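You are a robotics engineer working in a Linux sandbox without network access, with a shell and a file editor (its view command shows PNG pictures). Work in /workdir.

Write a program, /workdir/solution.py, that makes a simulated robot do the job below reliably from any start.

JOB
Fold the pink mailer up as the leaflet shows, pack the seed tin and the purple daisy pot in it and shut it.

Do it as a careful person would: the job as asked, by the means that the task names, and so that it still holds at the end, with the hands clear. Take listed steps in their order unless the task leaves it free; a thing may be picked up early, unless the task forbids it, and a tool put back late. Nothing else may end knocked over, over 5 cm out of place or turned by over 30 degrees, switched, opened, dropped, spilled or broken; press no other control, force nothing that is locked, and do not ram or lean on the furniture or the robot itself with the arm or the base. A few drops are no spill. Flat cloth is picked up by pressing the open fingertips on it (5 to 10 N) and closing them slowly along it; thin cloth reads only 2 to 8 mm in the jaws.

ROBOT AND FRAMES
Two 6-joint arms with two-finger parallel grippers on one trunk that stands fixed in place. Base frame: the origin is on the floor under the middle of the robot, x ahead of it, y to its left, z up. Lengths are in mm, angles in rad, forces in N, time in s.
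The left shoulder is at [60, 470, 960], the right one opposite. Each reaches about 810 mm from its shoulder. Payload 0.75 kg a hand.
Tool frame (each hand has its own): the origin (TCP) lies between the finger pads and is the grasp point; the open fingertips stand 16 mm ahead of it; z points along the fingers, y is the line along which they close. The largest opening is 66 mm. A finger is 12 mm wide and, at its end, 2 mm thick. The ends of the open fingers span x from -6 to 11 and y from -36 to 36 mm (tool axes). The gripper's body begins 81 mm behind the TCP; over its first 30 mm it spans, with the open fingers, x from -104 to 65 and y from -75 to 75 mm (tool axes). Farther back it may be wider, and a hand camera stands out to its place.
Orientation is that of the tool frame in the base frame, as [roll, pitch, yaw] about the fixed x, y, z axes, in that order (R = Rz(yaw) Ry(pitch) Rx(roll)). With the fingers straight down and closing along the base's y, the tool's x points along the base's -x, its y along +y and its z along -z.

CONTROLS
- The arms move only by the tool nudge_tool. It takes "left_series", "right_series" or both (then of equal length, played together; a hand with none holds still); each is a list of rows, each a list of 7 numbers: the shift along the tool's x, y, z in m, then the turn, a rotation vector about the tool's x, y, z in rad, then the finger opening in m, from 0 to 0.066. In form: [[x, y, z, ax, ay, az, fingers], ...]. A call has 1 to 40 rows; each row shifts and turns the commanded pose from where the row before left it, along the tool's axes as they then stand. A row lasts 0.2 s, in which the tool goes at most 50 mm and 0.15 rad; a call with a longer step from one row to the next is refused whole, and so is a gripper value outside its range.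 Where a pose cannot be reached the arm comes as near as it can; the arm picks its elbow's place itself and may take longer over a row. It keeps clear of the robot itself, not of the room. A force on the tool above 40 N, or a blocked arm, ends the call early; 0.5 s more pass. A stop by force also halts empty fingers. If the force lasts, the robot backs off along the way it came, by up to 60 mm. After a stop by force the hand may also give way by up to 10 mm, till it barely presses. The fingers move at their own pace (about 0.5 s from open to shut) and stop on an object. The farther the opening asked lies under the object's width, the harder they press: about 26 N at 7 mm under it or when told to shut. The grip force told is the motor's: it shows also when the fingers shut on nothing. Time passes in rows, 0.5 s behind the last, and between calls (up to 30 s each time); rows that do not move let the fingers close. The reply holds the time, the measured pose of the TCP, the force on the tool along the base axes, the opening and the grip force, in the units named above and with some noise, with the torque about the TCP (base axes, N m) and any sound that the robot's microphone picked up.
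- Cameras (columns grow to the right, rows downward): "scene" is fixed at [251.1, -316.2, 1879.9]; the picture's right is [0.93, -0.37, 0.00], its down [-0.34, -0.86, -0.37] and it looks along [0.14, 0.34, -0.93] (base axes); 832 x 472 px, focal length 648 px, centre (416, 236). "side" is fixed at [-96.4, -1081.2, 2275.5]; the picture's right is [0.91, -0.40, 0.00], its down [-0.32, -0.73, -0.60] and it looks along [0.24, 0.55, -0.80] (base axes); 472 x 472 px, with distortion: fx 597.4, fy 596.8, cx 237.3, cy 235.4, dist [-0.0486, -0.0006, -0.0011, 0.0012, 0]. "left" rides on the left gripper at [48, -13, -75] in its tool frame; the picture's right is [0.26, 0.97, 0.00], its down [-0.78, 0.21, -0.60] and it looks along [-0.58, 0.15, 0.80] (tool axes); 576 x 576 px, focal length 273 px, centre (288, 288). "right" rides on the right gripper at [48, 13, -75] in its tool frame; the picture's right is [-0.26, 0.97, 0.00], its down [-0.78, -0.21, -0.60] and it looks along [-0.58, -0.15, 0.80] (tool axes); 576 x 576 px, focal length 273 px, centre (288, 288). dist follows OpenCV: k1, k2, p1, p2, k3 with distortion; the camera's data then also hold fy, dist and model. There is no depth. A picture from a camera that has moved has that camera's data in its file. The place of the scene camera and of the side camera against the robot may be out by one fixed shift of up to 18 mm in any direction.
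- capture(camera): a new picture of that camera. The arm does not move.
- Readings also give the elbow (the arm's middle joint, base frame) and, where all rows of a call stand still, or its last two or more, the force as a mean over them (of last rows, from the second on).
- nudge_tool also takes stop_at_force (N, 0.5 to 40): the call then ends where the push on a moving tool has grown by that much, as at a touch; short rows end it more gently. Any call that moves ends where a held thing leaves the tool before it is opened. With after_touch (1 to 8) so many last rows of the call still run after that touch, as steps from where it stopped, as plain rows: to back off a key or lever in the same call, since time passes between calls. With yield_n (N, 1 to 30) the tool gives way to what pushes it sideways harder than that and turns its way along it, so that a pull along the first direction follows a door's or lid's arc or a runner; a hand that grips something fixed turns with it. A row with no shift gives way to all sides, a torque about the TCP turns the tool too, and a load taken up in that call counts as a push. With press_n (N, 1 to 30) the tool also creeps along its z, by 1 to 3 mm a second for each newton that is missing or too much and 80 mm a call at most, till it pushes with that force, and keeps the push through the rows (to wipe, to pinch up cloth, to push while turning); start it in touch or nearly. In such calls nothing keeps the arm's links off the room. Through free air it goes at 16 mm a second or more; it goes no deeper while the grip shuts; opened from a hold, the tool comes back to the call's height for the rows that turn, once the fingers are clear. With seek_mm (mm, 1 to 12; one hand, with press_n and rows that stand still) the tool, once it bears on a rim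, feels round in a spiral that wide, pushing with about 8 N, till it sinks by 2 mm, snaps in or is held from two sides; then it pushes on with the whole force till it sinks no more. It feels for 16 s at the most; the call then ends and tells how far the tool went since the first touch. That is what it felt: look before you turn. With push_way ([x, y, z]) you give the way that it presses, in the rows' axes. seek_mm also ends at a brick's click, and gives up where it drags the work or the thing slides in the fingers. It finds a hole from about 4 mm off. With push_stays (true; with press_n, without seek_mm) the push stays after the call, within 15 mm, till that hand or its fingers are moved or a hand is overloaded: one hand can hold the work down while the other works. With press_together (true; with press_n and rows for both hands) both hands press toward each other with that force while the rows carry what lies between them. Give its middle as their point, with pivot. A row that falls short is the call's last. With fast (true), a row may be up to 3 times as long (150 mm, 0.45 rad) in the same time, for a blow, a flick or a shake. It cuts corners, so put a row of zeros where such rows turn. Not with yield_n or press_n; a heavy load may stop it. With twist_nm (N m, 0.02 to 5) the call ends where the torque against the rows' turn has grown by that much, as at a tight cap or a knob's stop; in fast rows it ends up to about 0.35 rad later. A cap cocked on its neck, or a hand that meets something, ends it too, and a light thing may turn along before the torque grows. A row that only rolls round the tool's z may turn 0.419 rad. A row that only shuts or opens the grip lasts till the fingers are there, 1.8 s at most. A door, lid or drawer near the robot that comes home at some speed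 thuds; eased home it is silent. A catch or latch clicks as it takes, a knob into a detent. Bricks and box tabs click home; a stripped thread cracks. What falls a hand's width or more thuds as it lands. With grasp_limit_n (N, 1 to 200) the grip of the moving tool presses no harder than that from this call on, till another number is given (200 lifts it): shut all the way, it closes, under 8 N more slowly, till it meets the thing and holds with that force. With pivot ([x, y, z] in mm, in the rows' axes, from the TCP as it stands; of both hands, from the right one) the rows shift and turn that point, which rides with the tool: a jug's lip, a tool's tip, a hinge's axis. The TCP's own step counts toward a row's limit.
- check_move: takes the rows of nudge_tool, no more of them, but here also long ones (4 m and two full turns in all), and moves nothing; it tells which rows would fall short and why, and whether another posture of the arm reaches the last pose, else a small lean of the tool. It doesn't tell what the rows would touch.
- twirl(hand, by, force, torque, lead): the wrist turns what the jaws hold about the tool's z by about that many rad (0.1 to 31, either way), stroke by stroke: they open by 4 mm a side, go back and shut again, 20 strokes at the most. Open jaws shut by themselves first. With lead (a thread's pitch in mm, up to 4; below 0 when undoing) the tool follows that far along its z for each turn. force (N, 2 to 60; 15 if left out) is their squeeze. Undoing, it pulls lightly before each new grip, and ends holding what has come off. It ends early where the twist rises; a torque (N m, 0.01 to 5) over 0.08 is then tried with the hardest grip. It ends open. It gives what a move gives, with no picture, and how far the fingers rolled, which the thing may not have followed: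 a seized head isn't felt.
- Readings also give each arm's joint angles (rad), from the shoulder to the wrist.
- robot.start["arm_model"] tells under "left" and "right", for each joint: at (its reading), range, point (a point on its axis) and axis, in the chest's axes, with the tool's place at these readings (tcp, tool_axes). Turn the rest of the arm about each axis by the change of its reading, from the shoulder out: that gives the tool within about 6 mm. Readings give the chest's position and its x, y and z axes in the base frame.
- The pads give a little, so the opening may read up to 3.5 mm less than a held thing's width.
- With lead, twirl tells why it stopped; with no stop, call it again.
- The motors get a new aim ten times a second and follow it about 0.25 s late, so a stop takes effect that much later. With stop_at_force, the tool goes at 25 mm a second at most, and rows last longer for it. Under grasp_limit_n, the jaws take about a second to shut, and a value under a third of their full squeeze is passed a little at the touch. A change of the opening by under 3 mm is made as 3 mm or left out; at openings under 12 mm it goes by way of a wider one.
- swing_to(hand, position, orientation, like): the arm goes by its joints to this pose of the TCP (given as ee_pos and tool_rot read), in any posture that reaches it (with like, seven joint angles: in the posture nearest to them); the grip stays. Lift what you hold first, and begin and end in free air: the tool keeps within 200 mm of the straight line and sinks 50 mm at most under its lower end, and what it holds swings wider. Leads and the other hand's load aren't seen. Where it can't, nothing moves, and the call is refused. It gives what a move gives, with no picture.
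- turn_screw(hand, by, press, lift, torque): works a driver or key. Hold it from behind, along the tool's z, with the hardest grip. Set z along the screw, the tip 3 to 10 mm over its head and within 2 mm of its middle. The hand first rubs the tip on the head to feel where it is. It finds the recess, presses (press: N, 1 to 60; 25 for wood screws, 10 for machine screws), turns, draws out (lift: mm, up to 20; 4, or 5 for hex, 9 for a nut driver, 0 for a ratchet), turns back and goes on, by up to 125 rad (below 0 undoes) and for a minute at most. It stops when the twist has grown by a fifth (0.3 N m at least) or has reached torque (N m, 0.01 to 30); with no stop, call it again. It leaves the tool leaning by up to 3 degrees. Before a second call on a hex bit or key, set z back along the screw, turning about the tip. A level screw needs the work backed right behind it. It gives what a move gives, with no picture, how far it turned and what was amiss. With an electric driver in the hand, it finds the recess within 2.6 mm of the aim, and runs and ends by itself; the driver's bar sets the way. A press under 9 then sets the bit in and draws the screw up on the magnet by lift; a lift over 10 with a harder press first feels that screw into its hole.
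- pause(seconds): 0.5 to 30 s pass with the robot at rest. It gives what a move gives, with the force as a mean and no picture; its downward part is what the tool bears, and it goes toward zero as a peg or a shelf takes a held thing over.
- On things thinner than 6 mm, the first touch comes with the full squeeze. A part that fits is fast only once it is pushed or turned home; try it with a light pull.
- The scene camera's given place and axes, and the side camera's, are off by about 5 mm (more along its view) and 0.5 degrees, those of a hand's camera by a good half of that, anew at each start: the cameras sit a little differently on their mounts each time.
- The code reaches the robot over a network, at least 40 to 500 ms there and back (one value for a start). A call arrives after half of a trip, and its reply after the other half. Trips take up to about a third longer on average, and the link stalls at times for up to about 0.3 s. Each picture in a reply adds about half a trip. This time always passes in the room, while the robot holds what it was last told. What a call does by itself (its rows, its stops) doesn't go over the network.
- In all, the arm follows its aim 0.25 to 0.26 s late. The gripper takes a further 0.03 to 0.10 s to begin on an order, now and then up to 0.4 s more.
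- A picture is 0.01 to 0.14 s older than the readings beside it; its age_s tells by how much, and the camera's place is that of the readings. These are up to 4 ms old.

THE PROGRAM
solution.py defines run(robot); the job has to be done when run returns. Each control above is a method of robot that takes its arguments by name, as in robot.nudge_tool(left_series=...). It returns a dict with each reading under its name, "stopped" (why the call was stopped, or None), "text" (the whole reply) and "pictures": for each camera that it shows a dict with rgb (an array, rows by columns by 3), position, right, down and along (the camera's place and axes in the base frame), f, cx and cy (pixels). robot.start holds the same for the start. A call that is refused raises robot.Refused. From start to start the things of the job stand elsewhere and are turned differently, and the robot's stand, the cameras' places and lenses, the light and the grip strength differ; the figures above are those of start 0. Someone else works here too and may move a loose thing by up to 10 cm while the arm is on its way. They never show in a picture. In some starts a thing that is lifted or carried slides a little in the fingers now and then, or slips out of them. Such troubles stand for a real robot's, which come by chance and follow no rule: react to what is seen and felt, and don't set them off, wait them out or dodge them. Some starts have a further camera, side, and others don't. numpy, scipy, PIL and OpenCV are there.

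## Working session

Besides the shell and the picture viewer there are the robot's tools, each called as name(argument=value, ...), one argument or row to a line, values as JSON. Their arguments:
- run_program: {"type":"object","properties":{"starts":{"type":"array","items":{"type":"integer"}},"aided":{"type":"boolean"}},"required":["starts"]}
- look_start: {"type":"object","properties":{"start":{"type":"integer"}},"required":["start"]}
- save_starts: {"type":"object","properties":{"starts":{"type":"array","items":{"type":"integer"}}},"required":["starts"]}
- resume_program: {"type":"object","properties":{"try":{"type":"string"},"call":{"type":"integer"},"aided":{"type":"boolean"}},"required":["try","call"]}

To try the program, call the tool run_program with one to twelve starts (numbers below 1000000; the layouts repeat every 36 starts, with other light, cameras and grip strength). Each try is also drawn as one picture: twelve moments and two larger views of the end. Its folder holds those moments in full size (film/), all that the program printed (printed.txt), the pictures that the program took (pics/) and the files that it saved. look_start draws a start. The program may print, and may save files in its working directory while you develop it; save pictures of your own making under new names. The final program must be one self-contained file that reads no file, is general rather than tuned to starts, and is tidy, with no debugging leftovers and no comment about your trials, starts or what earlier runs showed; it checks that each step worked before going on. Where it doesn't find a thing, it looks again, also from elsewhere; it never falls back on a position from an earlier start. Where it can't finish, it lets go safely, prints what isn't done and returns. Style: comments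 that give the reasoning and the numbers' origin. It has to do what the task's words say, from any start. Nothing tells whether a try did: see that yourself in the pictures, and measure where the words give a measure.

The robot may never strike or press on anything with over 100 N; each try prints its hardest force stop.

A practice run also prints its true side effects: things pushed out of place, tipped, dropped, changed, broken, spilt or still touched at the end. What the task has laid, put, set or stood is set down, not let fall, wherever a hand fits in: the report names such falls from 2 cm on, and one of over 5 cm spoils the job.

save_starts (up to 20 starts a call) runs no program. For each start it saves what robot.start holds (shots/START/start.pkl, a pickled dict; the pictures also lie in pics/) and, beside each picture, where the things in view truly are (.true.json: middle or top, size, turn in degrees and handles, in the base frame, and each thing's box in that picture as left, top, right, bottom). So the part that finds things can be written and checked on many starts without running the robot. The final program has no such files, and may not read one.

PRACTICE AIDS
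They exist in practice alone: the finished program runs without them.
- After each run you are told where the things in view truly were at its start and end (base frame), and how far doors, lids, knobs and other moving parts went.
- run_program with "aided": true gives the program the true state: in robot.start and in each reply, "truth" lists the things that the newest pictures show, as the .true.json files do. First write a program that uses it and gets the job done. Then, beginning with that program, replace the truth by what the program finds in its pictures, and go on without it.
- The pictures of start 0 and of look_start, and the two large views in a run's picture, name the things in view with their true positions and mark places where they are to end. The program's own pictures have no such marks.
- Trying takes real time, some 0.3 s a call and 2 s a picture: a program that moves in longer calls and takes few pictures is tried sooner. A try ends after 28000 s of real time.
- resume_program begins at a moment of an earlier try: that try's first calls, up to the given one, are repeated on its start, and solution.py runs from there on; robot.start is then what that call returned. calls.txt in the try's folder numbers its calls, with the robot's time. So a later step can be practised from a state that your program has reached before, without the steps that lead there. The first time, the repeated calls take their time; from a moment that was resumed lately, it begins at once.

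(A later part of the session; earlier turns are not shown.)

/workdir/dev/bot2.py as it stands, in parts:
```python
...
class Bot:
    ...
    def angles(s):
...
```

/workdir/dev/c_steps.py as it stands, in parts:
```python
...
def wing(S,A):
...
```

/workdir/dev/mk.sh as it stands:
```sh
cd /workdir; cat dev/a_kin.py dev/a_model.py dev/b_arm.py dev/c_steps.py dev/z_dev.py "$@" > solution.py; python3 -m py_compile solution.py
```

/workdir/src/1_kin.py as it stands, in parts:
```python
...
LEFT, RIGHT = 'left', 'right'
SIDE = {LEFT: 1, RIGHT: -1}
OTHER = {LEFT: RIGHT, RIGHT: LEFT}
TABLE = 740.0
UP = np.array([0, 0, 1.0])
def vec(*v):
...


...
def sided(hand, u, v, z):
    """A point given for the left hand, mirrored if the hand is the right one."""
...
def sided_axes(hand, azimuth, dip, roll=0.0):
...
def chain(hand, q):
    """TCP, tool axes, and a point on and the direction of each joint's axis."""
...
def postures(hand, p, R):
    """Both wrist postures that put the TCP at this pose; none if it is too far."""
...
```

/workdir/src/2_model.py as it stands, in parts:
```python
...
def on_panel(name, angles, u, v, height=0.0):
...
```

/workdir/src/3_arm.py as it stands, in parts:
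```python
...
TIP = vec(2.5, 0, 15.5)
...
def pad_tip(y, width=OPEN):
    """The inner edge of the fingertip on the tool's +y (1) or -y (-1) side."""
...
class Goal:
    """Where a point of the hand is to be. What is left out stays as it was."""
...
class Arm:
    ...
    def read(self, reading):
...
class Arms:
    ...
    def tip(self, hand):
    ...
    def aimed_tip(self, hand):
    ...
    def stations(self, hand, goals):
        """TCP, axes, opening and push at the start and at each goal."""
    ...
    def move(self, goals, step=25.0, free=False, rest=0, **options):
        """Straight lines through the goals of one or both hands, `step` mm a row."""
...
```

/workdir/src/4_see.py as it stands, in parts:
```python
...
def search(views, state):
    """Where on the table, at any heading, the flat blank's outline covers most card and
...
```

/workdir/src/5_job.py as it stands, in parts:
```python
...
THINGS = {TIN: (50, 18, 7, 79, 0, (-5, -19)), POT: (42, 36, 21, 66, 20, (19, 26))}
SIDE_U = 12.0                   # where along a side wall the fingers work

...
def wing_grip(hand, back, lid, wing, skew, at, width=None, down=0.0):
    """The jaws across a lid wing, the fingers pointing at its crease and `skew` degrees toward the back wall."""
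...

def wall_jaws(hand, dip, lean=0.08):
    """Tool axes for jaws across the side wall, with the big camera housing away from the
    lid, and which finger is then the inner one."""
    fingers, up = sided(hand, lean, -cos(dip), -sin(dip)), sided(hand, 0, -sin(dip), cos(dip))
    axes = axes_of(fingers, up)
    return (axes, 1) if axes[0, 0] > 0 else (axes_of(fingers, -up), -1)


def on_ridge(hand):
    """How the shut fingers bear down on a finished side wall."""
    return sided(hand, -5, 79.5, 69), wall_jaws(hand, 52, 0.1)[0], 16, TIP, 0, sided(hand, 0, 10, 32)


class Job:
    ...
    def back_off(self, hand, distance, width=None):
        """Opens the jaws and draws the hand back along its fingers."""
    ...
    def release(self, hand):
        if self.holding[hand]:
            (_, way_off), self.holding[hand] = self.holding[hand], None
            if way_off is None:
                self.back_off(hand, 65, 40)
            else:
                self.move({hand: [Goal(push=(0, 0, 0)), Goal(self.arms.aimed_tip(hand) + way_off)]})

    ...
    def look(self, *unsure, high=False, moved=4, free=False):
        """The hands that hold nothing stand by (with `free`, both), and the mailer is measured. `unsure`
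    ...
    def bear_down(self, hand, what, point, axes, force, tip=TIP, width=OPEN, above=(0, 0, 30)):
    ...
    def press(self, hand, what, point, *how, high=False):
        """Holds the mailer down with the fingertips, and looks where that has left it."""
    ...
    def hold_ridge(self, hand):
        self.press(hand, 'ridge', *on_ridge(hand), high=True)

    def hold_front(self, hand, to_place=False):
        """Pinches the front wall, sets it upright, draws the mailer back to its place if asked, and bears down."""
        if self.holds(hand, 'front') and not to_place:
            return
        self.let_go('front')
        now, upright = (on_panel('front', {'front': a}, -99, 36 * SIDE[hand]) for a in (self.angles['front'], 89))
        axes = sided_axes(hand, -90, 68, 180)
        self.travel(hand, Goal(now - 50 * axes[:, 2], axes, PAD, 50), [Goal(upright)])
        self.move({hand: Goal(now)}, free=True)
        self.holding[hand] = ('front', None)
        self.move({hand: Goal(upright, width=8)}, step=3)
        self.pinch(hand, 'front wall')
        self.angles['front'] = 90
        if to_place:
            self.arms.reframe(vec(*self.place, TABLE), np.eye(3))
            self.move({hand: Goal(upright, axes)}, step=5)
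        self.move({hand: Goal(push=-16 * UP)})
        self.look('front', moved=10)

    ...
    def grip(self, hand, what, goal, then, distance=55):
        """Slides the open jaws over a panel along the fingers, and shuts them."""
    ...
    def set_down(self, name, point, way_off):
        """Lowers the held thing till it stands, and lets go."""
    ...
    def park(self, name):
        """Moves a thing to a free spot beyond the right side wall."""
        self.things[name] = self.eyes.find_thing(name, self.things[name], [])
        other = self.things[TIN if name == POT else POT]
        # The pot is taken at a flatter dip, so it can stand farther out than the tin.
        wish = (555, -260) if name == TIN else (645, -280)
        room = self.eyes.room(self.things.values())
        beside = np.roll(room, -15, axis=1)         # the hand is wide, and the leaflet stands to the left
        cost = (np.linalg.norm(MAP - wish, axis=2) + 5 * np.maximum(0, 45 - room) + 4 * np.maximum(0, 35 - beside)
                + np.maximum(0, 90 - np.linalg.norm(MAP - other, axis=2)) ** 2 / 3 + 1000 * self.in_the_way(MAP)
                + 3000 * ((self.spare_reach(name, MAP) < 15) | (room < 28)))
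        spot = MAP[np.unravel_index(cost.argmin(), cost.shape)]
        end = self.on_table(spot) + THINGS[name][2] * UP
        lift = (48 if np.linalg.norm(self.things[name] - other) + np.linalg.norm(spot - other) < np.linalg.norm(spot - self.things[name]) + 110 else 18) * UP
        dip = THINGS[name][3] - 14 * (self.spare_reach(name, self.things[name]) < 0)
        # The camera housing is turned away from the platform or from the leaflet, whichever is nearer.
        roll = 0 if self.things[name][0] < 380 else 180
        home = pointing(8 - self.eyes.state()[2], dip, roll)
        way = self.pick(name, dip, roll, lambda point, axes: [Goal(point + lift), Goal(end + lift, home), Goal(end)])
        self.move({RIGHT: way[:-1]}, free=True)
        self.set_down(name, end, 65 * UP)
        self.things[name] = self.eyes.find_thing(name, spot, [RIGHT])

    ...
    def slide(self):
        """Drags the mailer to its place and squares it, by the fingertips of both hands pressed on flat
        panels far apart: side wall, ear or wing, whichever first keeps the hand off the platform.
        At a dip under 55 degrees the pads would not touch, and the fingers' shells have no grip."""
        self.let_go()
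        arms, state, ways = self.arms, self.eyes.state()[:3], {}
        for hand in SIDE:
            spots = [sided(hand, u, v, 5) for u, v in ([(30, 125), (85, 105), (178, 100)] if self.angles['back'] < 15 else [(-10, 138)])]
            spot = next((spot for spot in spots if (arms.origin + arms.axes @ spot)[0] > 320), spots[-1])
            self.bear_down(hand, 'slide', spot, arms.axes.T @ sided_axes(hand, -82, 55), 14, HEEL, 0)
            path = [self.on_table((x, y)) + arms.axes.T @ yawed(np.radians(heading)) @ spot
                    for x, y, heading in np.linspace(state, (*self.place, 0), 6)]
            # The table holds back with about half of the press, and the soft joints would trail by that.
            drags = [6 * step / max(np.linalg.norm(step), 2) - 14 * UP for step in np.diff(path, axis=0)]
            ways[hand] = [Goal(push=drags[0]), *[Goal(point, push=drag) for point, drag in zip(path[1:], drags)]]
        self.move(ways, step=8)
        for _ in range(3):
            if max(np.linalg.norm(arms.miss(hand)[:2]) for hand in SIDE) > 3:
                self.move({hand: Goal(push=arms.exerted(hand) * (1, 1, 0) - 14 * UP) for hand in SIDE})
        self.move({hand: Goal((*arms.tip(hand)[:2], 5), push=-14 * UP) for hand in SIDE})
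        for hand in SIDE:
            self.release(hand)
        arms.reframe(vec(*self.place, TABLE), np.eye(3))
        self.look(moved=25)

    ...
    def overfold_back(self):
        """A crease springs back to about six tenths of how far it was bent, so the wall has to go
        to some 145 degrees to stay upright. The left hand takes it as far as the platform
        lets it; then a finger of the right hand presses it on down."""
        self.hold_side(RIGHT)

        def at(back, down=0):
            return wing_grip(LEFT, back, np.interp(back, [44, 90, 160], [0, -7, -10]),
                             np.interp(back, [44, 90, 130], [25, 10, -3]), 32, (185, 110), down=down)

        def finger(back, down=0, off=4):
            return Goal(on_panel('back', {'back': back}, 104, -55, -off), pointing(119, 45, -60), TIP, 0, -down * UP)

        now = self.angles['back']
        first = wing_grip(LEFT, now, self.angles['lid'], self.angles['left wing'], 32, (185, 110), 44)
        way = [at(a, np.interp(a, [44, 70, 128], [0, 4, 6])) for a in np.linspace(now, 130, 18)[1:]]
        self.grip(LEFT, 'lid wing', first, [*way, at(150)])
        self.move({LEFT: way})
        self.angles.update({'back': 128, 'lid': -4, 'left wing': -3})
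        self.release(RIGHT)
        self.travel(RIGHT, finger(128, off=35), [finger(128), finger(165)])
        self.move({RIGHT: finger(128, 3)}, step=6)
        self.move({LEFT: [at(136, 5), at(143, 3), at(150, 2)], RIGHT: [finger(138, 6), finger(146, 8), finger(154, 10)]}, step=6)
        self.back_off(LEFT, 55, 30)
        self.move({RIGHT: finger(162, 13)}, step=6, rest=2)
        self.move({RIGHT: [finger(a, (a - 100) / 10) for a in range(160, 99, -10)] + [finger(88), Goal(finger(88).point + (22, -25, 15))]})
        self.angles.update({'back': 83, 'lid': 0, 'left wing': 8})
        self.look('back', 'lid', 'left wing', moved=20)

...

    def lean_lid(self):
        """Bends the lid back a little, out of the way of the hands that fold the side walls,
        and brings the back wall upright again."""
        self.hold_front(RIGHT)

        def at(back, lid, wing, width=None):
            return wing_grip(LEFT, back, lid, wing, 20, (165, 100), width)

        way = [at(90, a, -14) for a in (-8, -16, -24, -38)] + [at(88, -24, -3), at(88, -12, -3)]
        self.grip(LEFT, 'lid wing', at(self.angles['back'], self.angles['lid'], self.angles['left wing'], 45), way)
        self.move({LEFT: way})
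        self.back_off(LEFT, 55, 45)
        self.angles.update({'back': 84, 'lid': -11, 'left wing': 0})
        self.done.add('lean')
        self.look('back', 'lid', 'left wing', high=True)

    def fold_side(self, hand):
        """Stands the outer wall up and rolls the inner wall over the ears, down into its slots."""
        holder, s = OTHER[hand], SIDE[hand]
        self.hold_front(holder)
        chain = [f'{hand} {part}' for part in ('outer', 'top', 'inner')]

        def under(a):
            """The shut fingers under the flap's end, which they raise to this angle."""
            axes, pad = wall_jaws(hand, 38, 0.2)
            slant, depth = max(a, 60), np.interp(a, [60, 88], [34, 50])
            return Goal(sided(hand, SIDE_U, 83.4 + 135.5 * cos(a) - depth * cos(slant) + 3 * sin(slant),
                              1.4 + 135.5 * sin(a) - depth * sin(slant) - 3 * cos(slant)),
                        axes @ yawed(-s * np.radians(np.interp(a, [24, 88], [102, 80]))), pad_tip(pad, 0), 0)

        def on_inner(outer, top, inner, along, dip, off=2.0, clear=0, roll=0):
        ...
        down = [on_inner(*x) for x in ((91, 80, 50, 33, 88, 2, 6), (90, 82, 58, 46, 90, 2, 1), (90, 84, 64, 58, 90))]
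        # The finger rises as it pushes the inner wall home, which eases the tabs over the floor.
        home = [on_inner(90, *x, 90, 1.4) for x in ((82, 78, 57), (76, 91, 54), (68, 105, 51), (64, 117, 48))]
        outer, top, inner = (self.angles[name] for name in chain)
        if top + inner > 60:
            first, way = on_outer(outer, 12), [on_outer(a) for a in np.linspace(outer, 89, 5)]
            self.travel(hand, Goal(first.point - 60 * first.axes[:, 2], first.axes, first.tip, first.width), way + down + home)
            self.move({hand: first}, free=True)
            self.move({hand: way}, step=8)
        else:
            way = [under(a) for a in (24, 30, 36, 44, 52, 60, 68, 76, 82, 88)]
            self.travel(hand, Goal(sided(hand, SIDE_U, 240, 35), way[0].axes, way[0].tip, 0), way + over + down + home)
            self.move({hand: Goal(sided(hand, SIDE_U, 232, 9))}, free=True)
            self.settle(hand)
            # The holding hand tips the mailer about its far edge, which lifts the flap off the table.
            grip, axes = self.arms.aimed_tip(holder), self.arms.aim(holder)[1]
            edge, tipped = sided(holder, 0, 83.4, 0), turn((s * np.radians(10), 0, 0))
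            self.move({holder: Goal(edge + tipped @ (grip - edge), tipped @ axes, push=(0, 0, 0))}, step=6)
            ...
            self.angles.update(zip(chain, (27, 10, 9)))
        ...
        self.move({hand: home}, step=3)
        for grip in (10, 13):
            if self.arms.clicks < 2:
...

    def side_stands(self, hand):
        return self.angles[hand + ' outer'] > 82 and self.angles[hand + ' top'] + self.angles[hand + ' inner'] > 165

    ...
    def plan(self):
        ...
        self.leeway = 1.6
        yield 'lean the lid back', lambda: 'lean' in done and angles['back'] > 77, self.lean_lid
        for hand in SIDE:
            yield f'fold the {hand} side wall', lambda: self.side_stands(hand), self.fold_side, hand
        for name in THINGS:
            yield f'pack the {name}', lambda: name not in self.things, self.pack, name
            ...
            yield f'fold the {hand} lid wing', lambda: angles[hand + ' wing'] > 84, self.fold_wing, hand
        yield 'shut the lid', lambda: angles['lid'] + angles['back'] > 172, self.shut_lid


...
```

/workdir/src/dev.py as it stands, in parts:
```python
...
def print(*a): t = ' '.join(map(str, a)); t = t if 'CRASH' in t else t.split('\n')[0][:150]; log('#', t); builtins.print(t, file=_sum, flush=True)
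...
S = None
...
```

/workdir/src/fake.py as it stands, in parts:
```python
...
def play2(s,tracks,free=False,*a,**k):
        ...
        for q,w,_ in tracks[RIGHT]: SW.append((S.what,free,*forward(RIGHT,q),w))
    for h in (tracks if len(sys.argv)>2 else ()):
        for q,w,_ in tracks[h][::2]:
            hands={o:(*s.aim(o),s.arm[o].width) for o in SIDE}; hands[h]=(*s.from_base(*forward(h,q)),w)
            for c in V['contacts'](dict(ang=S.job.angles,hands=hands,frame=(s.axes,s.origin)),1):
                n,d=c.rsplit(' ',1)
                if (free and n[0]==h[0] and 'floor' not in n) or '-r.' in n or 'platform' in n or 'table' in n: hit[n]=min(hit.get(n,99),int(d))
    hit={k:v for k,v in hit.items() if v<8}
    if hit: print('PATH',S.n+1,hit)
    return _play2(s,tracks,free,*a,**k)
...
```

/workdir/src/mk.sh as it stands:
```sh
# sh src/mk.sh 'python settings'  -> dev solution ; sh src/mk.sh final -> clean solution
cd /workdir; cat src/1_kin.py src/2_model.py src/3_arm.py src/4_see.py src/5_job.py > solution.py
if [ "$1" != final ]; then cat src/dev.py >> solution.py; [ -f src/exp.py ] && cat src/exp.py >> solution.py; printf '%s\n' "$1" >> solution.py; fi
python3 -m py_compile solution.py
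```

```bash
cd /workdir; for s in 33 14; do awk '/-- fold the left side wall/,/-- pack the seed tin/' runs/070_start$s/out.txt | grep -v 'LOOK\|left the tool' | cut -c1-150 | grep -v 'hold_front\|release' | head -70; done
```

```text
-- fold the left side wall
400 fold_side.travel |l [13 240 35] e[1 0 0] F[-3 1 2]
401 fold_side |l [11 232 9] e[-1 0 0] F[-3 2 3]
402 fold_side |r [-52 -45 53] e[1 0 -1] F[5 6 -4] w2.2 box(2,-4,-1,t6) RO=5
403 fold_side |l [17 198 24] e[5 6 -1] F[2 3 -5] box(5,-7,-2,t6) LO=4 LT=3 LI=3
404 fold_side |l [15 182 48] e[3 3 -2] F[-1 2 -5] |r [-52 -38 45] e[0 -2 -1] F[-1 -1 14] w2.2 box(2,-5,-2,t0) LO=23 LT=11 LI=10 RO=1
408 fold_side |l [13 90 88] e[1 1 1] F[-3 4 4] LO=86 LT=5 LI=4
409 fold_side |l [22 55 69] e[10 1 7] F[-3 6 6] w42.1 LO=91 LT=82 LI=13 LFE=97
410 fold_side |l [15 41 22] e[3 -3 3] F[-3 3 4] w40.2 LT=80 LI=67 LFE=93 LBE=94
420 fold_side |l [12 76 23] e[0 0 2] F[-2 2 0] w8.9 box(-0,3,1,t0) LT=69 LI=111 LFE=90 LBE=90
421 fold_side |l [12 81 23] e[0 0 2] F[-1 1 -1] w8.9 box(-0,3,1,t0)
422 fold_side |l [9 82 6] e[-3 1 -9] F[3 -2 16] w8.8 box(-1,3,2,t0) LT=76 LI=104
#    >> 423 heard: click, click
423 fold_side |l [10 81 5] e[0 0 1] F[-1 2 17] w8.6 box(-1,3,2,t0) LT=80 LI=100
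424 fold_side |l [10 81 6] e[1 -1 2] F[-2 1 0] w23.8 box(-1,3,1,t0) back=86
425 fold_side.back_off |l [-2 81 96] e[-1 0 -8] F[2 -1 -4] w23.8 box(-1,3,1,t0) back=88
# c429 fold the left side wall [388  20   0] back=88 LO=90 LT=80 LI=99 LFE=90 LBE=90
-- fold the right side wall
#    >> 445 right hand out of reach, approached as far as the arm can: row 20 (row 20: the arm can't take that pose from this posture; short by 15.0 m
#    BRANCH 445 fold_side.travel [ 0.3  0.5  2.2  1.8  0.8 -2.6] [ 0.4  0.2  2.1 -0.5 -0.  -0.3]
445 fold_side.travel |r [134 -317 147] e[0 0 0] F[0 2 1]
# trying again to fold the right side wall: an arm fell short of its pose
463 fold_side.travel |r [9 -240 34] e[-3 0 -1] F[-5 -1 3]
464 fold_side |r [8 -233 9] e[-4 -1 0] F[-3 -2 4]
468 fold_side |l [-50 43 59] e[4 -2 5] F[5 -5 -5] w1.9 box(3,2,0,t8)
469 fold_side |r [14 -197 23] e[2 -4 -2] F[-1 -3 -5] box(5,5,1,t8) RO=4 RI=2
470 fold_side |l [-52 35 50] e[3 0 3] F[-3 6 20] w1.9 |r [13 -181 47] e[1 -3 -3] F[0 -2 -6] box(2,3,2,t0) RO=27 RT=9 RI=8
474 fold_side |r [14 -91 87] e[2 -1 1] F[-4 -5 4] RO=88 RT=5 RI=4
475 fold_side |r [19 -55 66] e[7 -1 5] F[-5 -7 3] w42.6 RO=90 RT=85 RI=10
476 fold_side |r [18 -46 24] e[6 -2 5] F[-6 -10 8] w40.6 RT=99 RI=44
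477 fold_side |r [16 -78 21] e[4 -1 0] F[9 10 -2] w8.8 RT=70 RI=110 RFE=90 RBE=90
478 fold_side |r [15 -83 21] e[3 -2 0] F[4 3 0] w8.6
#    >> 479 heard: click, click
479 fold_side |r [11 -83 9] e[-1 -2 -7] F[7 7 14] w9.0 RT=81 RI=99
480 fold_side |r [11 -83 8] e[0 0 1] F[1 2 11] w8.6
481 fold_side |r [10 -83 6] e[-1 -1 -1] F[1 2 3] w23.8
482 fold_side.back_off |r [2 -83 105] e[1 0 -2] F[-1 0 -4] w23.8
# c486 fold the right side wall [386  25   2] RO=90 RT=81 RI=98 RBE=90
-- pack the seed tin
-- fold the left side wall
422 fold_side.travel |l [11 239 35] e[-1 -1 0] F[-4 1 2]
423 fold_side |l [9 232 10] e[-3 0 1] F[-3 1 4]
426 fold_side |r [-48 -44 57] e[2 0 3] F[6 6 -4] w1.9 box(2,-1,-1,t10) RO=7
427 fold_side |l [16 196 25] e[4 4 -1] F[3 1 -6] box(4,-3,-1,t10) LO=6 LT=3 LI=3
428 fold_side |l [15 181 49] e[3 3 -1] F[-1 1 -5] |r [-50 -36 46] e[1 -1 0] F[-4 -7 16] w1.9 box(1,-2,-2,t0) LO=31 LT=9 LI=8 RO=1
432 fold_side |l [13 91 88] e[1 2 1] F[-4 4 3] LO=90 LT=5 LI=4
433 fold_side |l [20 55 66] e[8 1 4] F[-4 6 4] w42.2 LT=72 LI=21
434 fold_side |l [22 49 24] e[10 5 5] F[-3 8 9] w40.8 LT=77 LI=66
437 fold_side |l [20 82 22] e[8 6 1] F[5 -3 -6] w9.1 LT=68 LI=112 LFE=90 LBE=90
438 fold_side |l [21 86 23] e[9 5 2] F[7 -4 -7] w8.2
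439 fold_side |l [18 87 14] e[6 6 -2] F[0 3 14] w9.1 LT=70 LI=110
440 fold_side |l [21 86 14] e[3 -1 2] F[-1 1 0] w9.0
441 fold_side |l [21 86 14] e[3 -1 2] F[-3 4 -2] w8.2
442 fold_side |l [20 86 6] e[2 -1 0] F[1 0 19] w9.0 LT=74 LI=107
443 fold_side |l [22 85 5] e[2 -1 1] F[-5 5 -1] w8.6 box(2,-1,-1,t0)
444 fold_side |l [26 82 8] e[6 -3 4] F[-2 3 0] w23.7 box(2,-1,-1,t0)
445 fold_side.back_off |l [17 81 112] e[7 -4 8] F[2 -1 -4] w23.7 box(2,-1,-1,t0)
451 bear_down.travel |l [-3 89 102] e[2 0 1] F[-4 3 1]
452 fold_side.bear_down |l [-7 80 73] e[-2 0 -2] F[-4 4 2]
454 fold_side.bear_down |l [-5 81 66] e[0 1 -3] F[2 -4 14] LT=78 LI=101
# c457 fold the left side wall [388  16  -3] LO=90 LT=79 LI=100 LFE=90 LBE=89
-- fold the right side wall
476 fold_side.travel |r [10 -241 36] e[-2 -1 1] F[-4 -1 4]
477 fold_side |r [8 -234 10] e[-4 -2 1] F[-3 -1 3]
480 fold_side |l [-53 44 53] e[3 -2 -1] F[4 -5 -4] w1.9 box(0,-1,-1,t8)
481 fold_side |r [13 -194 26] e[1 -1 0] F[0 -2 -5] box(2,1,-1,t8) RO=5 RT=3 RI=2
482 fold_side |l [-54 36 46] e[1 -1 -1] F[-2 3 15] w1.9 |r [13 -180 50] e[1 -1 0] F[-1 -1 -4] front=90 RO=26 RT=10 RI=9
486 fold_side |r [12 -89 86] e[0 0 0] F[-3 -4 2] RO=84 RT=5 RI=4 RFE=89
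487 fold_side |r [21 -56 67] e[9 -1 5] F[-1 -6 4] w42.6 box(1,2,1,t0) RO=91 RT=85 RI=10 RFE=104
488 fold_side |r [11 -40 22] e[-1 4 4] F[-2 -4 4] w39.8 box(1,2,1,t0) RI=62 RFE=96 RBE=93
489 fold_side |r [6 -72 19] e[-6 4 -2] F[6 13 -6] w9.1 RT=70 RI=110 RFE=90 RBE=90
490 fold_side |r [5 -77 19] e[-7 4 -2] F[5 10 -9] w8.2 box(-1,-2,-1,t0)
#    >> 491 heard: click, click
491 fold_side |r [3 -78 9] e[-9 3 -6] F[2 6 14] w9.1 box(-2,-3,-2,t0) back=87 RT=81 RI=99
492 fold_side |r [3 -78 8] e[0 0 1] F[1 3 8] w9.0 box(-2,-3,-2,t0)
493 fold_side |r [1 -79 5] e[-2 -1 -2] F[1 1 1] w23.8 box(-2,-3,-2,t0)
494 fold_side.back_off |r [-7 -76 108] e[1 2 0] F[1 0 -4] w23.8 box(-2,-3,-2,t0)
# c498 fold the right side wall [385  11  -5] back=88 RO=90 RT=80 RI=99 RFE=90 RBE=90
-- pack the seed tin
```

```bash
cd /workdir; awk '/-- bend the tuck/,/ALL DONE/' runs/070_start14/out.txt | grep -v 'left the tool' | cut -c1-150 | (head -32; echo ...; tail -42)
```

```text
-- bend the tuck flap
574 bear_down.travel |r [-8 -90 100] e[-3 -1 -1] F[-4 -3 2]
575 press.bear_down |r [-7 -81 74] e[-2 -1 -1] F[-3 -4 3]
577 press.bear_down |r [-7 -81 66] e[-2 -2 -3] F[1 -1 15]
581 LOOK [384.9  11.1   0.9] 
582 grip.travel |l [75 96 225] e[0 -2 0] F[-6 3 1] w49.9
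583 bend_tuck.grip |l [71 56 209] e[-2 -1 1] F[-5 5 1] w49.9
584 grip.pinch |l [73 56 209] e[0 -1 1] F[-6 3 1] w1.9 box(-2,1,-1,t0) lid=-5
586 bend_tuck |l [31 57 187] e[2 0 3] F[0 0 0] w1.9 box(47,1,-2,t4) back=95 lid=11 tuck=53
587 bend_tuck.back_off |l [31 57 187] e[2 0 3] F[-1 1 -2] w35.8 box(43,3,-0,t0) back=91 lid=3
588 bend_tuck.back_off |l [9 106 194] e[1 -1 2] F[4 -3 -5] w35.8 box(43,3,-0,t0)
592 LOOK [428.   14.3   0.6] tuck=54 lid=2
593 look.release |r [-45 -94 102] e[2 -2 1] F[5 5 -4]
598 LOOK [428.3  14.3   0.3] front=89
600 hold_front.travel |r [-56 -56 92] e[-2 -1 -1] F[-5 -6 2] w49.9
601 put_in_place.hold_front |r [-56 -36 46] e[-2 0 0] F[-4 -5 3] w49.9
602 put_in_place.hold_front |r [-56 -35 47] e[-1 1 1] F[4 5 0] w8.3 box(-3,-0,-1,t0) LI=102
603 hold_front.pinch |r [-56 -35 47] e[-1 1 1] F[4 4 0] w1.9 box(-5,-1,-2,t0) lid=1
604 put_in_place.hold_front |r [-53 -36 48] e[2 0 2] F[5 7 -4] w1.9 box(-1,-3,-2,t1)
605 put_in_place.hold_front |r [-55 -39 47] e[0 -3 1] F[5 5 7] w1.9 box(-4,-5,-2,t0)
609 LOOK [386.   15.3  -1.5] front=90
610 release.back_off |r [-52 -36 47] e[-3 -3 0] F[-1 0 -3] w39.7
611 release.back_off |r [-46 -58 107] e[2 1 2] F[4 7 -3] w39.7
616 LOOK [386.   15.3  -1.4] 
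617 bear_down.travel |r [-3 -89 101] e[2 1 0] F[-2 -2 3]
618 press.bear_down |r [-5 -79 74] e[0 0 -1] F[-3 -4 3]
619 press.bear_down |r [-5 -81 66] e[0 -2 -3] F[2 1 13]
622 LOOK [385.9  15.1  -1.2] 
623 grip.travel |l [4 99 203] e[0 0 1] F[1 1 2] w49.9
624 bend_tuck.grip |l [16 56 191] e[-2 -1 -2] F[-4 3 1] w49.9
625 grip.pinch |l [18 56 192] e[1 -1 -1] F[-2 3 2] w1.9
626 bend_tuck |l [29 57 184] e[-1 0 0] F[0 0 -6] w1.9 box(2,-1,-1,t1) back=89 lid=0 tuck=70
...
760 press.bear_down |r [-4 -81 73] e[1 -2 -2] F[-4 -4 3]
762 press.bear_down |r [-6 -81 66] e[-1 -2 -3] F[1 0 14]
765 LOOK [386.9  11.8  -1.2] 
766 squeeze.travel |l [35 136 118] e[-2 0 1] F[-5 2 3] w44.0
767 fold_wing.squeeze |l [37 104 102] e[-1 -1 0] F[-4 2 2] w44.0
769 fold_wing.squeeze |l [39 46 102] e[4 2 0] F[-5 6 2] w19.5 lid=0 LW=154
770 fold_wing.squeeze |l [50 46 103] e[5 2 1] F[-4 3 3] w6.6 lid=3 LW=172
771 fold_wing.squeeze |l [18 97 102] e[0 0 1] F[7 -3 -5] w42.9 box(3,-2,-1,t0) lid=0 LW=92
772 squeeze.back_off |l [40 141 127] e[1 0 1] F[6 -3 -4] w42.9 box(3,-3,-1,t0)
776 LOOK [389.9   9.1  -2.4] LW=92 lid=0
# c776 fold the left lid wing [390   9  -2] LW=92
-- fold the right lid wing
777 look.release |r [-5 -87 102] e[1 0 1] F[5 5 -4]
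781 LOOK [389.7   9.3  -2.4] 
782 bear_down.travel |l [-3 89 102] e[2 0 1] F[-4 3 1]
783 press.bear_down |l [-4 80 75] e[1 1 0] F[-3 3 2]
#    >> 786 heard: click, click
786 press.bear_down |l [-6 80 65] e[-1 1 -4] F[1 -1 15] LT=81 LI=99
789 LOOK [389.9   9.4  -2.4] 
790 fold_wing.travel |r [48 -149 135] e[-2 1 1] F[-4 -1 3] w40.0
791 fold_wing |r [48 -93 120] e[-4 -1 0] F[-5 -3 2] w40.0
792 fold_wing |r [53 -93 118] e[1 -1 -1] F[-1 -1 1] w6.1 RW=2
793 fold_wing |r [38 -84 121] e[2 0 2] F[3 5 -5] w5.1 LT=83 LI=96 RW=47
794 fold_wing.back_off |r [37 -83 122] e[0 1 3] F[3 4 -4] w30.1 RW=45
795 fold_wing.back_off |r [-17 -124 139] e[1 1 2] F[2 4 -5] w30.1
796 squeeze.travel |r [39 -136 118] e[0 0 0] F[-4 -2 3] w44.2 RO=89
797 fold_wing.squeeze |r [39 -105 103] e[0 0 0] F[-5 -4 2] w44.2
798 fold_wing.squeeze |r [42 -48 101] e[6 -4 -1] F[-6 -6 4] w19.2 box(0,1,0,t2) LT=92 LI=88 RW=138
799 fold_wing.squeeze |r [53 -48 101] e[8 -4 -1] F[-5 -5 4] w4.0 box(-2,3,-1,t2) LT=94 LI=86 RW=172
800 fold_wing.squeeze |r [22 -97 104] e[3 0 2] F[5 4 -6] w42.7 box(-2,3,-1,t1) RW=94
801 squeeze.back_off |r [44 -140 127] e[3 1 1] F[5 4 -5] w42.7 box(-2,2,-1,t1) RO=91
805 LOOK [388.1  12.2  -3.3] RW=94 lid=0
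# c805 fold the right lid wing [388  12  -3] LT=94 LI=86 RW=94
-- shut the lid
806 shut_lid.travel |r [28 -23 215] e[1 1 -1] F[-6 -8 -2] w39.7 RO=89
810 shut_lid |r [-47 -22 84] e[-1 2 2] F[0 2 4] w26.9 lid=72 tuck=103 LW=98
811 shut_lid |r [-25 -24 74] e[5 0 5] F[4 3 13] w53.8 lid=86 tuck=94 LW=125 RW=91
812 shut_lid |r [-29 -25 128] e[1 -1 -2] F[-1 0 -5] w52.3
813 look.release |l [-5 87 101] e[0 0 0] F[4 -3 -3] lid=84 LW=92
818 LOOK [387.   11.   -3.4] lid=84 tuck=95
# c818 shut the lid [387  11  -3] lid=84 tuck=95 RW=91
# ALL DONE
```

```bash
cd /workdir; python3 - <<'E'
import re
p='src/5_job.py'; s=open(p).read()
def rep(a,b,n=1):
    global s
    assert s.count(a)==n,(a,s.count(a))
    s=s.replace(a,b)
rep("SIDE_U = 12.0 ","SIDE_U = 2.0  ")
rep("def wall_jaws(hand, dip, lean=0.08):","def wall_jaws(hand, dip, lean=0.2):")
rep("wall_jaws(hand, 38, 0.2)","wall_jaws(hand, 38)")
rep('''def on_ridge(hand):
    """How the shut fingers bear down on a finished side wall."""
    return sided(hand, -5, 79.5, 69), wall_jaws(hand, 52, 0.1)[0], 16, TIP, 0, sided(hand, 0, 10, 32)
''','''def on_ridge(hand, along, force):
    """How the upper finger of the open jaws lays its pad on a finished side wall."""
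    axes, pad = wall_jaws(hand, 30, 0.1)
    return sided(hand, along, 75.5, 67), axes, force, pad_tip(pad, 46) - (0, 0, 7), 46, sided(hand, 0, 14, 26)
''')
rep("self.press(hand, 'ridge', *on_ridge(hand), high=True)","self.press(hand, 'ridge', *on_ridge(hand, -28, 16), high=True)")
rep('''            if way_off is None:
                self.back_off(hand, 65, 40)
''','''            if way_off is None:
                self.move({hand: Goal(push=(0, 0, 0))})
                self.back_off(hand, 65, 40)
''')
rep("on_panel('back', {'back': back}, 104, -55, -off)","on_panel('back', {'back': back}, 110, -55, -off)")
rep("finger(162, 13)","finger(162, 16)")
a=s.index("    def lean_lid(self):"); b=s.index("    def fold_side(self, hand):")
s=s[:a]+'''    def swing_lid(self, *stations):
        """Takes the lid by its left wing through these angles of back wall, lid and wing."""
        self.hold_front(RIGHT)
        way = [wing_grip(LEFT, *angles, 20, (165, 100)) for angles in stations]
        self.grip(LEFT, 'lid wing', wing_grip(LEFT, self.angles['back'], self.angles['lid'], self.angles['left wing'], 20, (165, 100), 45), way)
        self.move({LEFT: way})
        self.back_off(LEFT, 55, 45)
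        self.angles.update(zip(('back', 'lid', 'left wing'), stations[-1]))
        self.look('back', 'lid', 'left wing', high=True)

    def stand_back(self):
        """Folding the ears has pushed the back wall outward. If it leans by ten degrees, its
        ears' corners rise so far that the side wall cannot close over them."""
        self.swing_lid((88, 0, -14), (94, 2, -14), (96, 8, -3), (91, 2, -3), (87, 0, -3))
        self.done.add('stand')

    def lean_lid(self):
        """Bends the lid back a little, out of the way of the hand that packs."""
        self.swing_lid((90, -8, -3), (90, -22, -3), (90, -34, -3), (89, -20, -3), (89, -8, -3))
        self.done.add('lean')

'''+s[b:]
rep('''        holder, s = OTHER[hand], SIDE[hand]
        self.hold_front(holder)
''','''        holder, s = OTHER[hand], SIDE[hand]
        if not self.side_stands(holder):
            self.stand_back()
        self.hold_front(holder)
''')
rep("        self.done.add('stand')\n","")
a=s.index("        for grip in (10, 13):"); b=s.index("    def side_stands(self, hand):")
s=s[:a]+'''        for grip in (10, 13, 13):
            if self.arms.clicks < 2:
                # Squeezed home, then lightly pinched, the inner wall is drawn down into its slots by the sliding fingers.
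                if grip > 10:
                    self.move({hand: Goal(width=14)}, rest=2)
                    self.move({hand: Goal((*self.arms.tip(hand)[:2], 25))}, step=8)
                self.move({hand: Goal(width=0, tip=TIP)}, rest=3, grasp_limit_n=200)
                self.move({hand: [Goal(push=-2 * grip * UP), Goal(self.arms.aimed_tip(hand) - 6 * UP)]}, step=2, rest=2, grasp_limit_n=grip)
                self.move({hand: Goal(self.arms.tip(hand) - 2 * UP, push=(0, 0, 0))})
        self.move({hand: Goal(width=24, tip=TIP)}, rest=3, grasp_limit_n=200)
        self.back_off(hand, 85)
        if self.arms.clicks >= 2:
            self.done.add(chain[2])
        self.angles.update(zip(chain, (90, 81, 98)))
        self.angles.update({f'{hand} front ear': 90, f'{hand} back ear': 90})
        self.look(*chain, 'back')

    def latch_side(self, hand):
        """A wall that stands but has not clicked rests on its tabs; a push on its ridge sends them home."""
        self.arms.clicks = 0
        for along in (0, 25, -25):
            if not self.arms.clicks:
                self.bear_down(hand, 'ridge', *on_ridge(hand, along, 26))
                self.release(hand)
        self.done.add(hand + ' inner')
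        self.look()

'''+s[b:]
rep('''        yield 'lean the lid back', lambda: 'lean' in done and angles['back'] > 77, self.lean_lid
        for hand in SIDE:
            yield f'fold the {hand} side wall', lambda: self.side_stands(hand), self.fold_side, hand
''','''        for hand in SIDE:
            yield f'fold the {hand} side wall', lambda: self.side_stands(hand), self.fold_side, hand
            yield f'latch the {hand} side wall', lambda: hand + ' inner' in done, self.latch_side, hand
            yield 'lean the lid back', lambda: 'lean' in done, self.lean_lid
''')
rep('''        self.move({RIGHT: way[:-1]}, free=True)
        self.set_down(name, end, vec(-12, 0, 95))
''','''        self.move({RIGHT: way[:2]}, free=True)
        self.eyes.look([LEFT], (), 15)
        self.move({RIGHT: way[2:-1]}, free=True)
        self.set_down(name, end, vec(-12, 0, 95))
''')
rep('''        self.move({hand: way}, step=8)
        self.move({hand: press}, step=5, rest=2)
''','''        self.move({hand: way}, step=8)
        self.move({hand: press[0]}, step=5)
        self.release(OTHER[hand])
        self.move({hand: press[1:]}, step=5, rest=2)
''')
rep("angles['lid'] + angles['back'] > 172","angles['lid'] + angles['back'] > 176")
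open(p,'w').write(s)
E
sh src/mk.sh ''; export OMP_NUM_THREADS=1; time LIM=1 python3 src/fake.py 7 p; grep -n 'PATH\|LIM\|JUMP\|^c\|trying' tmp/dry/sum.txt | awk '/right front ear/{f=1} f' | cut -c1-220
```

```text
7 dry 359 936 ['LIM 82 bend_front left q5 0.67 j6 0.06', 'LIM 355 shut_lid right q5 0.24 j2 0.61', 'LIM 356 shut_lid right q5 0.23 j2 0.73', 'LIM 358 shut_lid right q5 0.18 j2 0.68'] [ 556. -260.] [ 637. -179.] 115
16:c173 fold the right front ear [391  20   0] RFE=96
17:PATH 196 {'l.rail-r.cam': 0}
18:PATH 197 {'l.rail-r.cam': 3}
19:c213 fold the left side wall [391  20   0] front=90 back=87 LO=90 LT=81 LI=98 LFE=90 LBE=90 LW=-3
20:c226 latch the left side wall [391  20   0]
21:c233 lean the lid back [391  20   0] lid=-8
22:PATH 253 {'l.cam-r.rail': 0}
23:PATH 254 {'l.cam-r.rail': 3}
24:c270 fold the right side wall [391  20   0] RO=90 RT=81 RI=98 RFE=90 RBE=90
25:c283 latch the right side wall [391  20   0]
26:c283 lean the lid back [391  20   0]
27:c299 pack the seed tin [391  20   0]
28:c310 pack the purple daisy pot [391  20   0]
29:c322 bend the tuck flap [391  20   0] tuck=68
30:c335 fold the left lid wing [391  20   0] LW=96
31:c353 fold the right lid wing [391  20   0] RW=96
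32:LIM 355 shut_lid right q5 0.24 j2 0.61
33:LIM 356 shut_lid right q5 0.23 j2 0.73
34:LIM 358 shut_lid right q5 0.18 j2 0.68
35:LIM 359 shut_lid right q5 0.18 j2 0.68
36:c361 shut the lid [391  20   0] lid=90 tuck=89
real	0m37.097s
user	0m36.681s
sys	0m0.290s
```

```bash
cd /workdir; python3 - <<'E'
p='src/5_job.py'; s=open(p).read()
def rep(a,b,n=1):
    global s
    assert s.count(a)==n,(a,s.count(a))
    s=s.replace(a,b)
rep("SIDE_U = 2.0  ","SIDE_U = 6.0  ")
rep("-99, 36 * SIDE[hand])","-99, 40 * SIDE[hand])")
rep("sided_axes(hand, -90, 68, 180)","sided_axes(hand, -90, 65, 180)")
open(p,'w').write(s)
p='src/fake.py'; s=open(p).read()
rep("or 'table' in n:","or 'table' in n or re.search(os.environ.get('ALSO','zzz'),n):")
rep("for h in (tracks if len(sys.argv)>2 else ()):","for h in (tracks if len(sys.argv)>2 and re.search(os.environ.get('WHAT',''),S.what) else ()):")
rep("hands=hands,frame=(s.axes,s.origin)),1):","hands=hands,frame=(s.axes,s.origin)),float(os.environ.get('NEAR',1))):")
rep("print('PATH',S.n+1,hit)","print('PATH',S.n+1,sys._getframe(2).f_code.co_name,hit)")
open(p,'w').write(s)
E
sh src/mk.sh ''; export OMP_NUM_THREADS=1; time WHAT='side|lean|pack|tuck|lid wing|shut' NEAR=8 ALSO='(cam|rail|d405|body|fing..)-.*(lid|wing|tuck)' python3 src/fake.py 7 p >/dev/null; grep -n 'PATH\|LIM\|JUMP\|^c\|trying' tmp/dry/sum.txt | awk '/right front ear/{f=1} f' | cut -c1-220
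```

```text
17:c173 fold the right front ear [391  20   0] RFE=96
18:PATH 178 hold_front {'r.fing+1-right front ear': 7}
19:PATH 184 pinch {'l.fing+1-left wing': -1, 'l.fing-1-left wing': -1}
20:PATH 185 swing_lid {'l.fing+1-left wing': -13, 'l.fing-1-left wing': -10}
21:c213 fold the left side wall [391  20   0] front=90 back=87 LO=90 LT=81 LI=98 LFE=90 LBE=90 LW=-3
22:PATH 214 bear_down {'l.tip-1-left wing': 4, 'l.fing-1-left wing': 6}
23:PATH 215 bear_down {'l.tip+1-left top': 4, 'l.tip+1-left inner': 4, 'l.fing+1-left top': 7, 'l.tip-1-left outer': 5, 'l.tip-1-left front ear': 7}
24:PATH 219 bear_down {'l.tip+1-left top': 4, 'l.tip+1-left inner': 4, 'l.fing+1-left top': 7, 'l.tip-1-left outer': 5, 'l.tip-1-left back ear': 7}
25:PATH 223 bear_down {'l.tip+1-left top': 4, 'l.tip+1-left inner': 4, 'l.fing+1-left top': 7, 'l.tip-1-left outer': 5, 'l.tip-1-left front ear': 7}
26:c226 latch the left side wall [391  20   0]
27:PATH 229 pinch {'l.fing+1-left wing': -1, 'l.fing-1-left wing': -1}
28:PATH 230 swing_lid {'l.fing+1-left wing': -1, 'l.fing-1-left wing': -12}
29:c233 lean the lid back [391  20   0] lid=-8
30:c270 fold the right side wall [391  20   0] RO=90 RT=81 RI=98 RFE=90 RBE=90
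31:PATH 272 bear_down {'r.tip+1-right outer': 5, 'r.tip+1-right front ear': 7, 'r.tip-1-right top': 4, 'r.tip-1-right inner': 4, 'r.fing-1-right top': 6}
32:PATH 276 bear_down {'r.tip+1-right outer': 5, 'r.tip+1-right back ear': 7, 'r.tip-1-right top': 4, 'r.tip-1-right inner': 4, 'r.fing-1-right top': 6}
33:PATH 280 bear_down {'r.tip+1-right outer': 5, 'r.tip+1-right front ear': 7, 'r.tip-1-right top': 4, 'r.tip-1-right inner': 4, 'r.fing-1-right top': 6}
34:PATH 283 stand_by {'r.tip+1-right wing': 6}
35:c283 latch the right side wall [391  20   0]
36:c283 lean the lid back [391  20   0]
37:c299 pack the seed tin [391  20   0]
38:c310 pack the purple daisy pot [391  20   0]
39:PATH 312 bear_down {'r.tip+1-right outer': 5, 'r.tip+1-right front ear': 7, 'r.tip-1-right top': 4, 'r.tip-1-right inner': 4, 'r.fing-1-right top': 6}
40:PATH 317 pinch {'l.fing+1-tuck': -3, 'l.fing-1-tuck': 0}
41:PATH 318 bend_tuck {'l.fing+1-tuck': -6, 'l.fing-1-tuck': 6, 'l.rail-left wing': 3, 'l.fing-1-left wing': 4, 'l.cam-left wing': 7}
42:c322 bend the tuck flap [391  20   0] tuck=68
43:PATH 325 fold_wing {'l.fing+1-left wing': 2, 'l.fing-1-left wing': 2}
44:PATH 326 fold_wing {'l.fing+1-left wing': -7, 'l.fing-1-left wing': 2}
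45:PATH 331 squeeze {'l.fing-1-left wing': -15, 'l.fing+1-lid': 1, 'l.fing+1-left wing': 1, 'l.rail-left wing': 4}
46:PATH 332 squeeze {'l.fing+1-lid': -8, 'l.fing+1-left wing': -8, 'l.fing-1-lid': 6, 'l.fing-1-left wing': -15, 'l.rail-left wing': 4}
47:PATH 333 squeeze {'l.fing+1-lid': 1, 'l.fing+1-left wing': 1, 'l.fing-1-left wing': -15, 'l.rail-left wing': 5}
48:c335 fold the left lid wing [391  20   0] LW=96
49:PATH 339 bear_down {'l.tip+1-left top': 4, 'l.tip+1-left inner': 4, 'l.fing+1-left top': 7, 'l.tip-1-left outer': 5, 'l.tip-1-left front ear': 7}
50:PATH 343 fold_wing {'r.fing+1-right wing': 2, 'r.fing-1-right wing': 2}
51:PATH 344 fold_wing {'r.fing+1-right wing': 2, 'r.fing-1-right wing': -7}
52:PATH 349 squeeze {'r.fing+1-right wing': -16, 'r.fing-1-lid': 1, 'r.fing-1-right wing': 1, 'r.rail-right wing': 4}
53:PATH 350 squeeze {'r.fing+1-lid': 6, 'r.fing+1-right wing': -15, 'r.fing-1-lid': -8, 'r.fing-1-right wing': -8, 'r.rail-right wing': 4}
54:PATH 351 squeeze {'r.fing+1-right wing': -15, 'r.fing-1-lid': 1, 'r.fing-1-right wing': 1, 'r.rail-right wing': 5}
55:c353 fold the right lid wing [391  20   0] RW=96
56:PATH 355 shut_lid {'r.fing+1-tuck': -10, 'r.fing-1-lid': 2, 'r.fing-1-tuck': -15, 'r.fing-1-right wing': 6, 'r.rail-tuck': 7}
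57:c361 shut the lid [391  20   0] lid=90 tuck=89
real	0m24.513s
user	0m24.079s
sys	0m0.368s
```

```bash
cd /workdir; sed -i 's/pad_tip(pad, 46) - (0, 0, 7), 46,/pad_tip(pad, 50) - (0, 0, 7), 50,/' src/5_job.py; sh src/mk.sh ''; cat > tmp/t1.py <<'E'
exec(open('/workdir/src/1_kin.py').read()+open('/workdir/src/2_model.py').read()+open('/workdir/src/3_arm.py').read()+open('/workdir/src/4_see.py').read()+open('/workdir/src/5_job.py').read())
np.set_printoptions(precision=2,suppress=True,linewidth=200)
O=vec(391,20,TABLE)
for hand in SIDE:
    s=SIDE[hand]; chain_=[f'{hand} {p}' for p in ('outer','top','inner')]
    for a in (40,50,60,70,80,89):
        for dip in (a/2+22,):
            (axes,pad),width=wall_jaws(hand,dip),np.interp(a,[70,90],[64,52])
            pt=on_panel(chain_[0],{chain_[0]:a},SIDE_U,132*s,-2); p=O+pt-axes@pad_tip(-pad,width)
            print(hand,a,round(dip),postures(hand,p,axes))
    for dip in (70,80,90):
        axes,pad=wall_jaws(hand,dip); print(hand,'down',dip,postures(hand,O+sided(hand,6,65,45),axes))
E
python3 tmp/t1.py
```

```text
left 40 42 [array([0.58, 0.5 , 2.1 , 1.86, 0.55, 2.1 ]), array([ 0.58,  0.5 ,  2.1 , -1.28, -0.55, -1.04])]
left 50 47 [array([0.63, 0.47, 2.06, 1.67, 0.44, 2.32]), array([ 0.63,  0.47,  2.06, -1.47, -0.44, -0.82])]
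left 60 52 [array([0.68, 0.46, 2.  , 1.37, 0.36, 2.64]), array([ 0.68,  0.46,  2.  , -1.77, -0.36, -0.5 ])]
left 70 57 [array([0.73, 0.46, 1.93, 0.96, 0.33, 3.07]), array([ 0.73,  0.46,  1.93, -2.18, -0.33, -0.07])]
left 80 62 [array([ 0.77,  0.48,  1.86,  0.58,  0.36, -2.82]), array([ 0.77,  0.48,  1.86, -2.56, -0.36,  0.32])]
left 89 66 [array([ 0.8 ,  0.51,  1.79,  0.32,  0.43, -2.56]), array([ 0.8 ,  0.51,  1.79, -2.82, -0.43,  0.58])]
left down 70 [array([ 0.82,  0.59,  1.73,  0.21,  0.43, -2.46]), array([ 0.82,  0.59,  1.73, -2.93, -0.43,  0.68])]
left down 80 [array([ 0.87,  0.64,  1.61, -0.07,  0.64, -2.21]), array([ 0.87,  0.64,  1.61,  3.08, -0.64,  0.93])]
left down 90 [array([ 0.91,  0.7 ,  1.47, -0.21,  0.86, -2.1 ]), array([ 0.91,  0.7 ,  1.47,  2.94, -0.86,  1.04])]
right 40 42 [array([0.67, 0.55, 2.01, 1.87, 0.49, 2.18]), array([ 0.67,  0.55,  2.01, -1.27, -0.49, -0.97])]
right 50 47 [array([0.71, 0.52, 1.95, 1.62, 0.39, 2.44]), array([ 0.71,  0.52,  1.95, -1.52, -0.39, -0.7 ])]
right 60 52 [array([0.76, 0.52, 1.89, 1.24, 0.33, 2.85]), array([ 0.76,  0.52,  1.89, -1.9 , -0.33, -0.3 ])]
right 70 57 [array([ 0.8 ,  0.53,  1.81,  0.79,  0.33, -2.98]), array([ 0.8 ,  0.53,  1.81, -2.35, -0.33,  0.17])]
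right 80 62 [array([ 0.83,  0.55,  1.73,  0.44,  0.39, -2.62]), array([ 0.83,  0.55,  1.73, -2.7 , -0.39,  0.52])]
right 89 66 [array([ 0.87,  0.58,  1.65,  0.23,  0.48, -2.41]), array([ 0.87,  0.58,  1.65, -2.91, -0.48,  0.73])]
right down 70 [array([ 0.88,  0.67,  1.59,  0.13,  0.5 , -2.33]), array([ 0.88,  0.67,  1.59, -3.01, -0.5 ,  0.81])]
right down 80 [array([ 0.92,  0.72,  1.45, -0.08,  0.72, -2.15]), array([ 0.92,  0.72,  1.45,  3.06, -0.72,  0.99])]
right down 90 [array([ 0.96,  0.8 ,  1.28, -0.2 ,  0.96, -2.08]), array([ 0.96,  0.8 ,  1.28,  2.94, -0.96,  1.06])]
```

```bash
cd /workdir; cat >> tmp/t1.py <<'E'
print()
for hand in SIDE:
  for O in (vec(391,20,TABLE),vec(403,20+22*SIDE[hand],TABLE),vec(379,20-22*SIDE[hand],TABLE),vec(379,20+22*SIDE[hand],TABLE)):
    for a,dip,back in ((38,68,50),(38,68,0),(60,68,0),(89,72,0)):
        axes,pad=wall_jaws(hand,dip); pt=on_panel(hand+' outer',{hand+' outer':a},SIDE_U,148.2*SIDE[hand],-1.4)+(14-back)*axes[:,2]
        print(hand,a,dip,postures(hand,O+pt-axes@pad_tip(-pad,66),axes)[0][3:],end=' ')
    print()
E
python3 tmp/t1.py | tail -8
```

```text
left 38 68 [ 0.34  0.45 -2.65] left 38 68 [ 0.39  0.37 -2.7 ] left 60 68 [ 0.31  0.43 -2.58] left 89 72 [ 0.1   0.56 -2.34] 
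left 38 68 [ 0.39  0.46 -2.76] left 38 68 [ 0.46  0.38 -2.82] left 60 68 [ 0.36  0.43 -2.69] left 89 72 [ 0.14  0.55 -2.42] 
left 38 68 [ 0.28  0.45 -2.54] left 38 68 [ 0.32  0.37 -2.58] left 60 68 [ 0.25  0.43 -2.47] left 89 72 [ 0.06  0.58 -2.26] 
left 38 68 [ 0.38  0.42 -2.72] left 38 68 [ 0.47  0.33 -2.8 ] left 60 68 [ 0.36  0.38 -2.65] left 89 72 [ 0.12  0.51 -2.37] 
right 38 68 [ 0.25  0.49 -2.5 ] right 38 68 [ 0.28  0.41 -2.52] right 60 68 [ 0.22  0.48 -2.44] right 89 72 [ 0.06  0.63 -2.25] 
right 38 68 [ 0.3   0.49 -2.6 ] right 38 68 [ 0.34  0.41 -2.63] right 60 68 [ 0.27  0.47 -2.53] right 89 72 [ 0.09  0.61 -2.32] 
right 38 68 [ 0.2   0.49 -2.4 ] right 38 68 [ 0.22  0.42 -2.42] right 60 68 [ 0.17  0.49 -2.34] right 89 72 [ 0.03  0.65 -2.18] 
right 38 68 [ 0.29  0.45 -2.56] right 38 68 [ 0.33  0.36 -2.6 ] right 60 68 [ 0.26  0.43 -2.49] right 89 72 [ 0.07  0.57 -2.27] 
```

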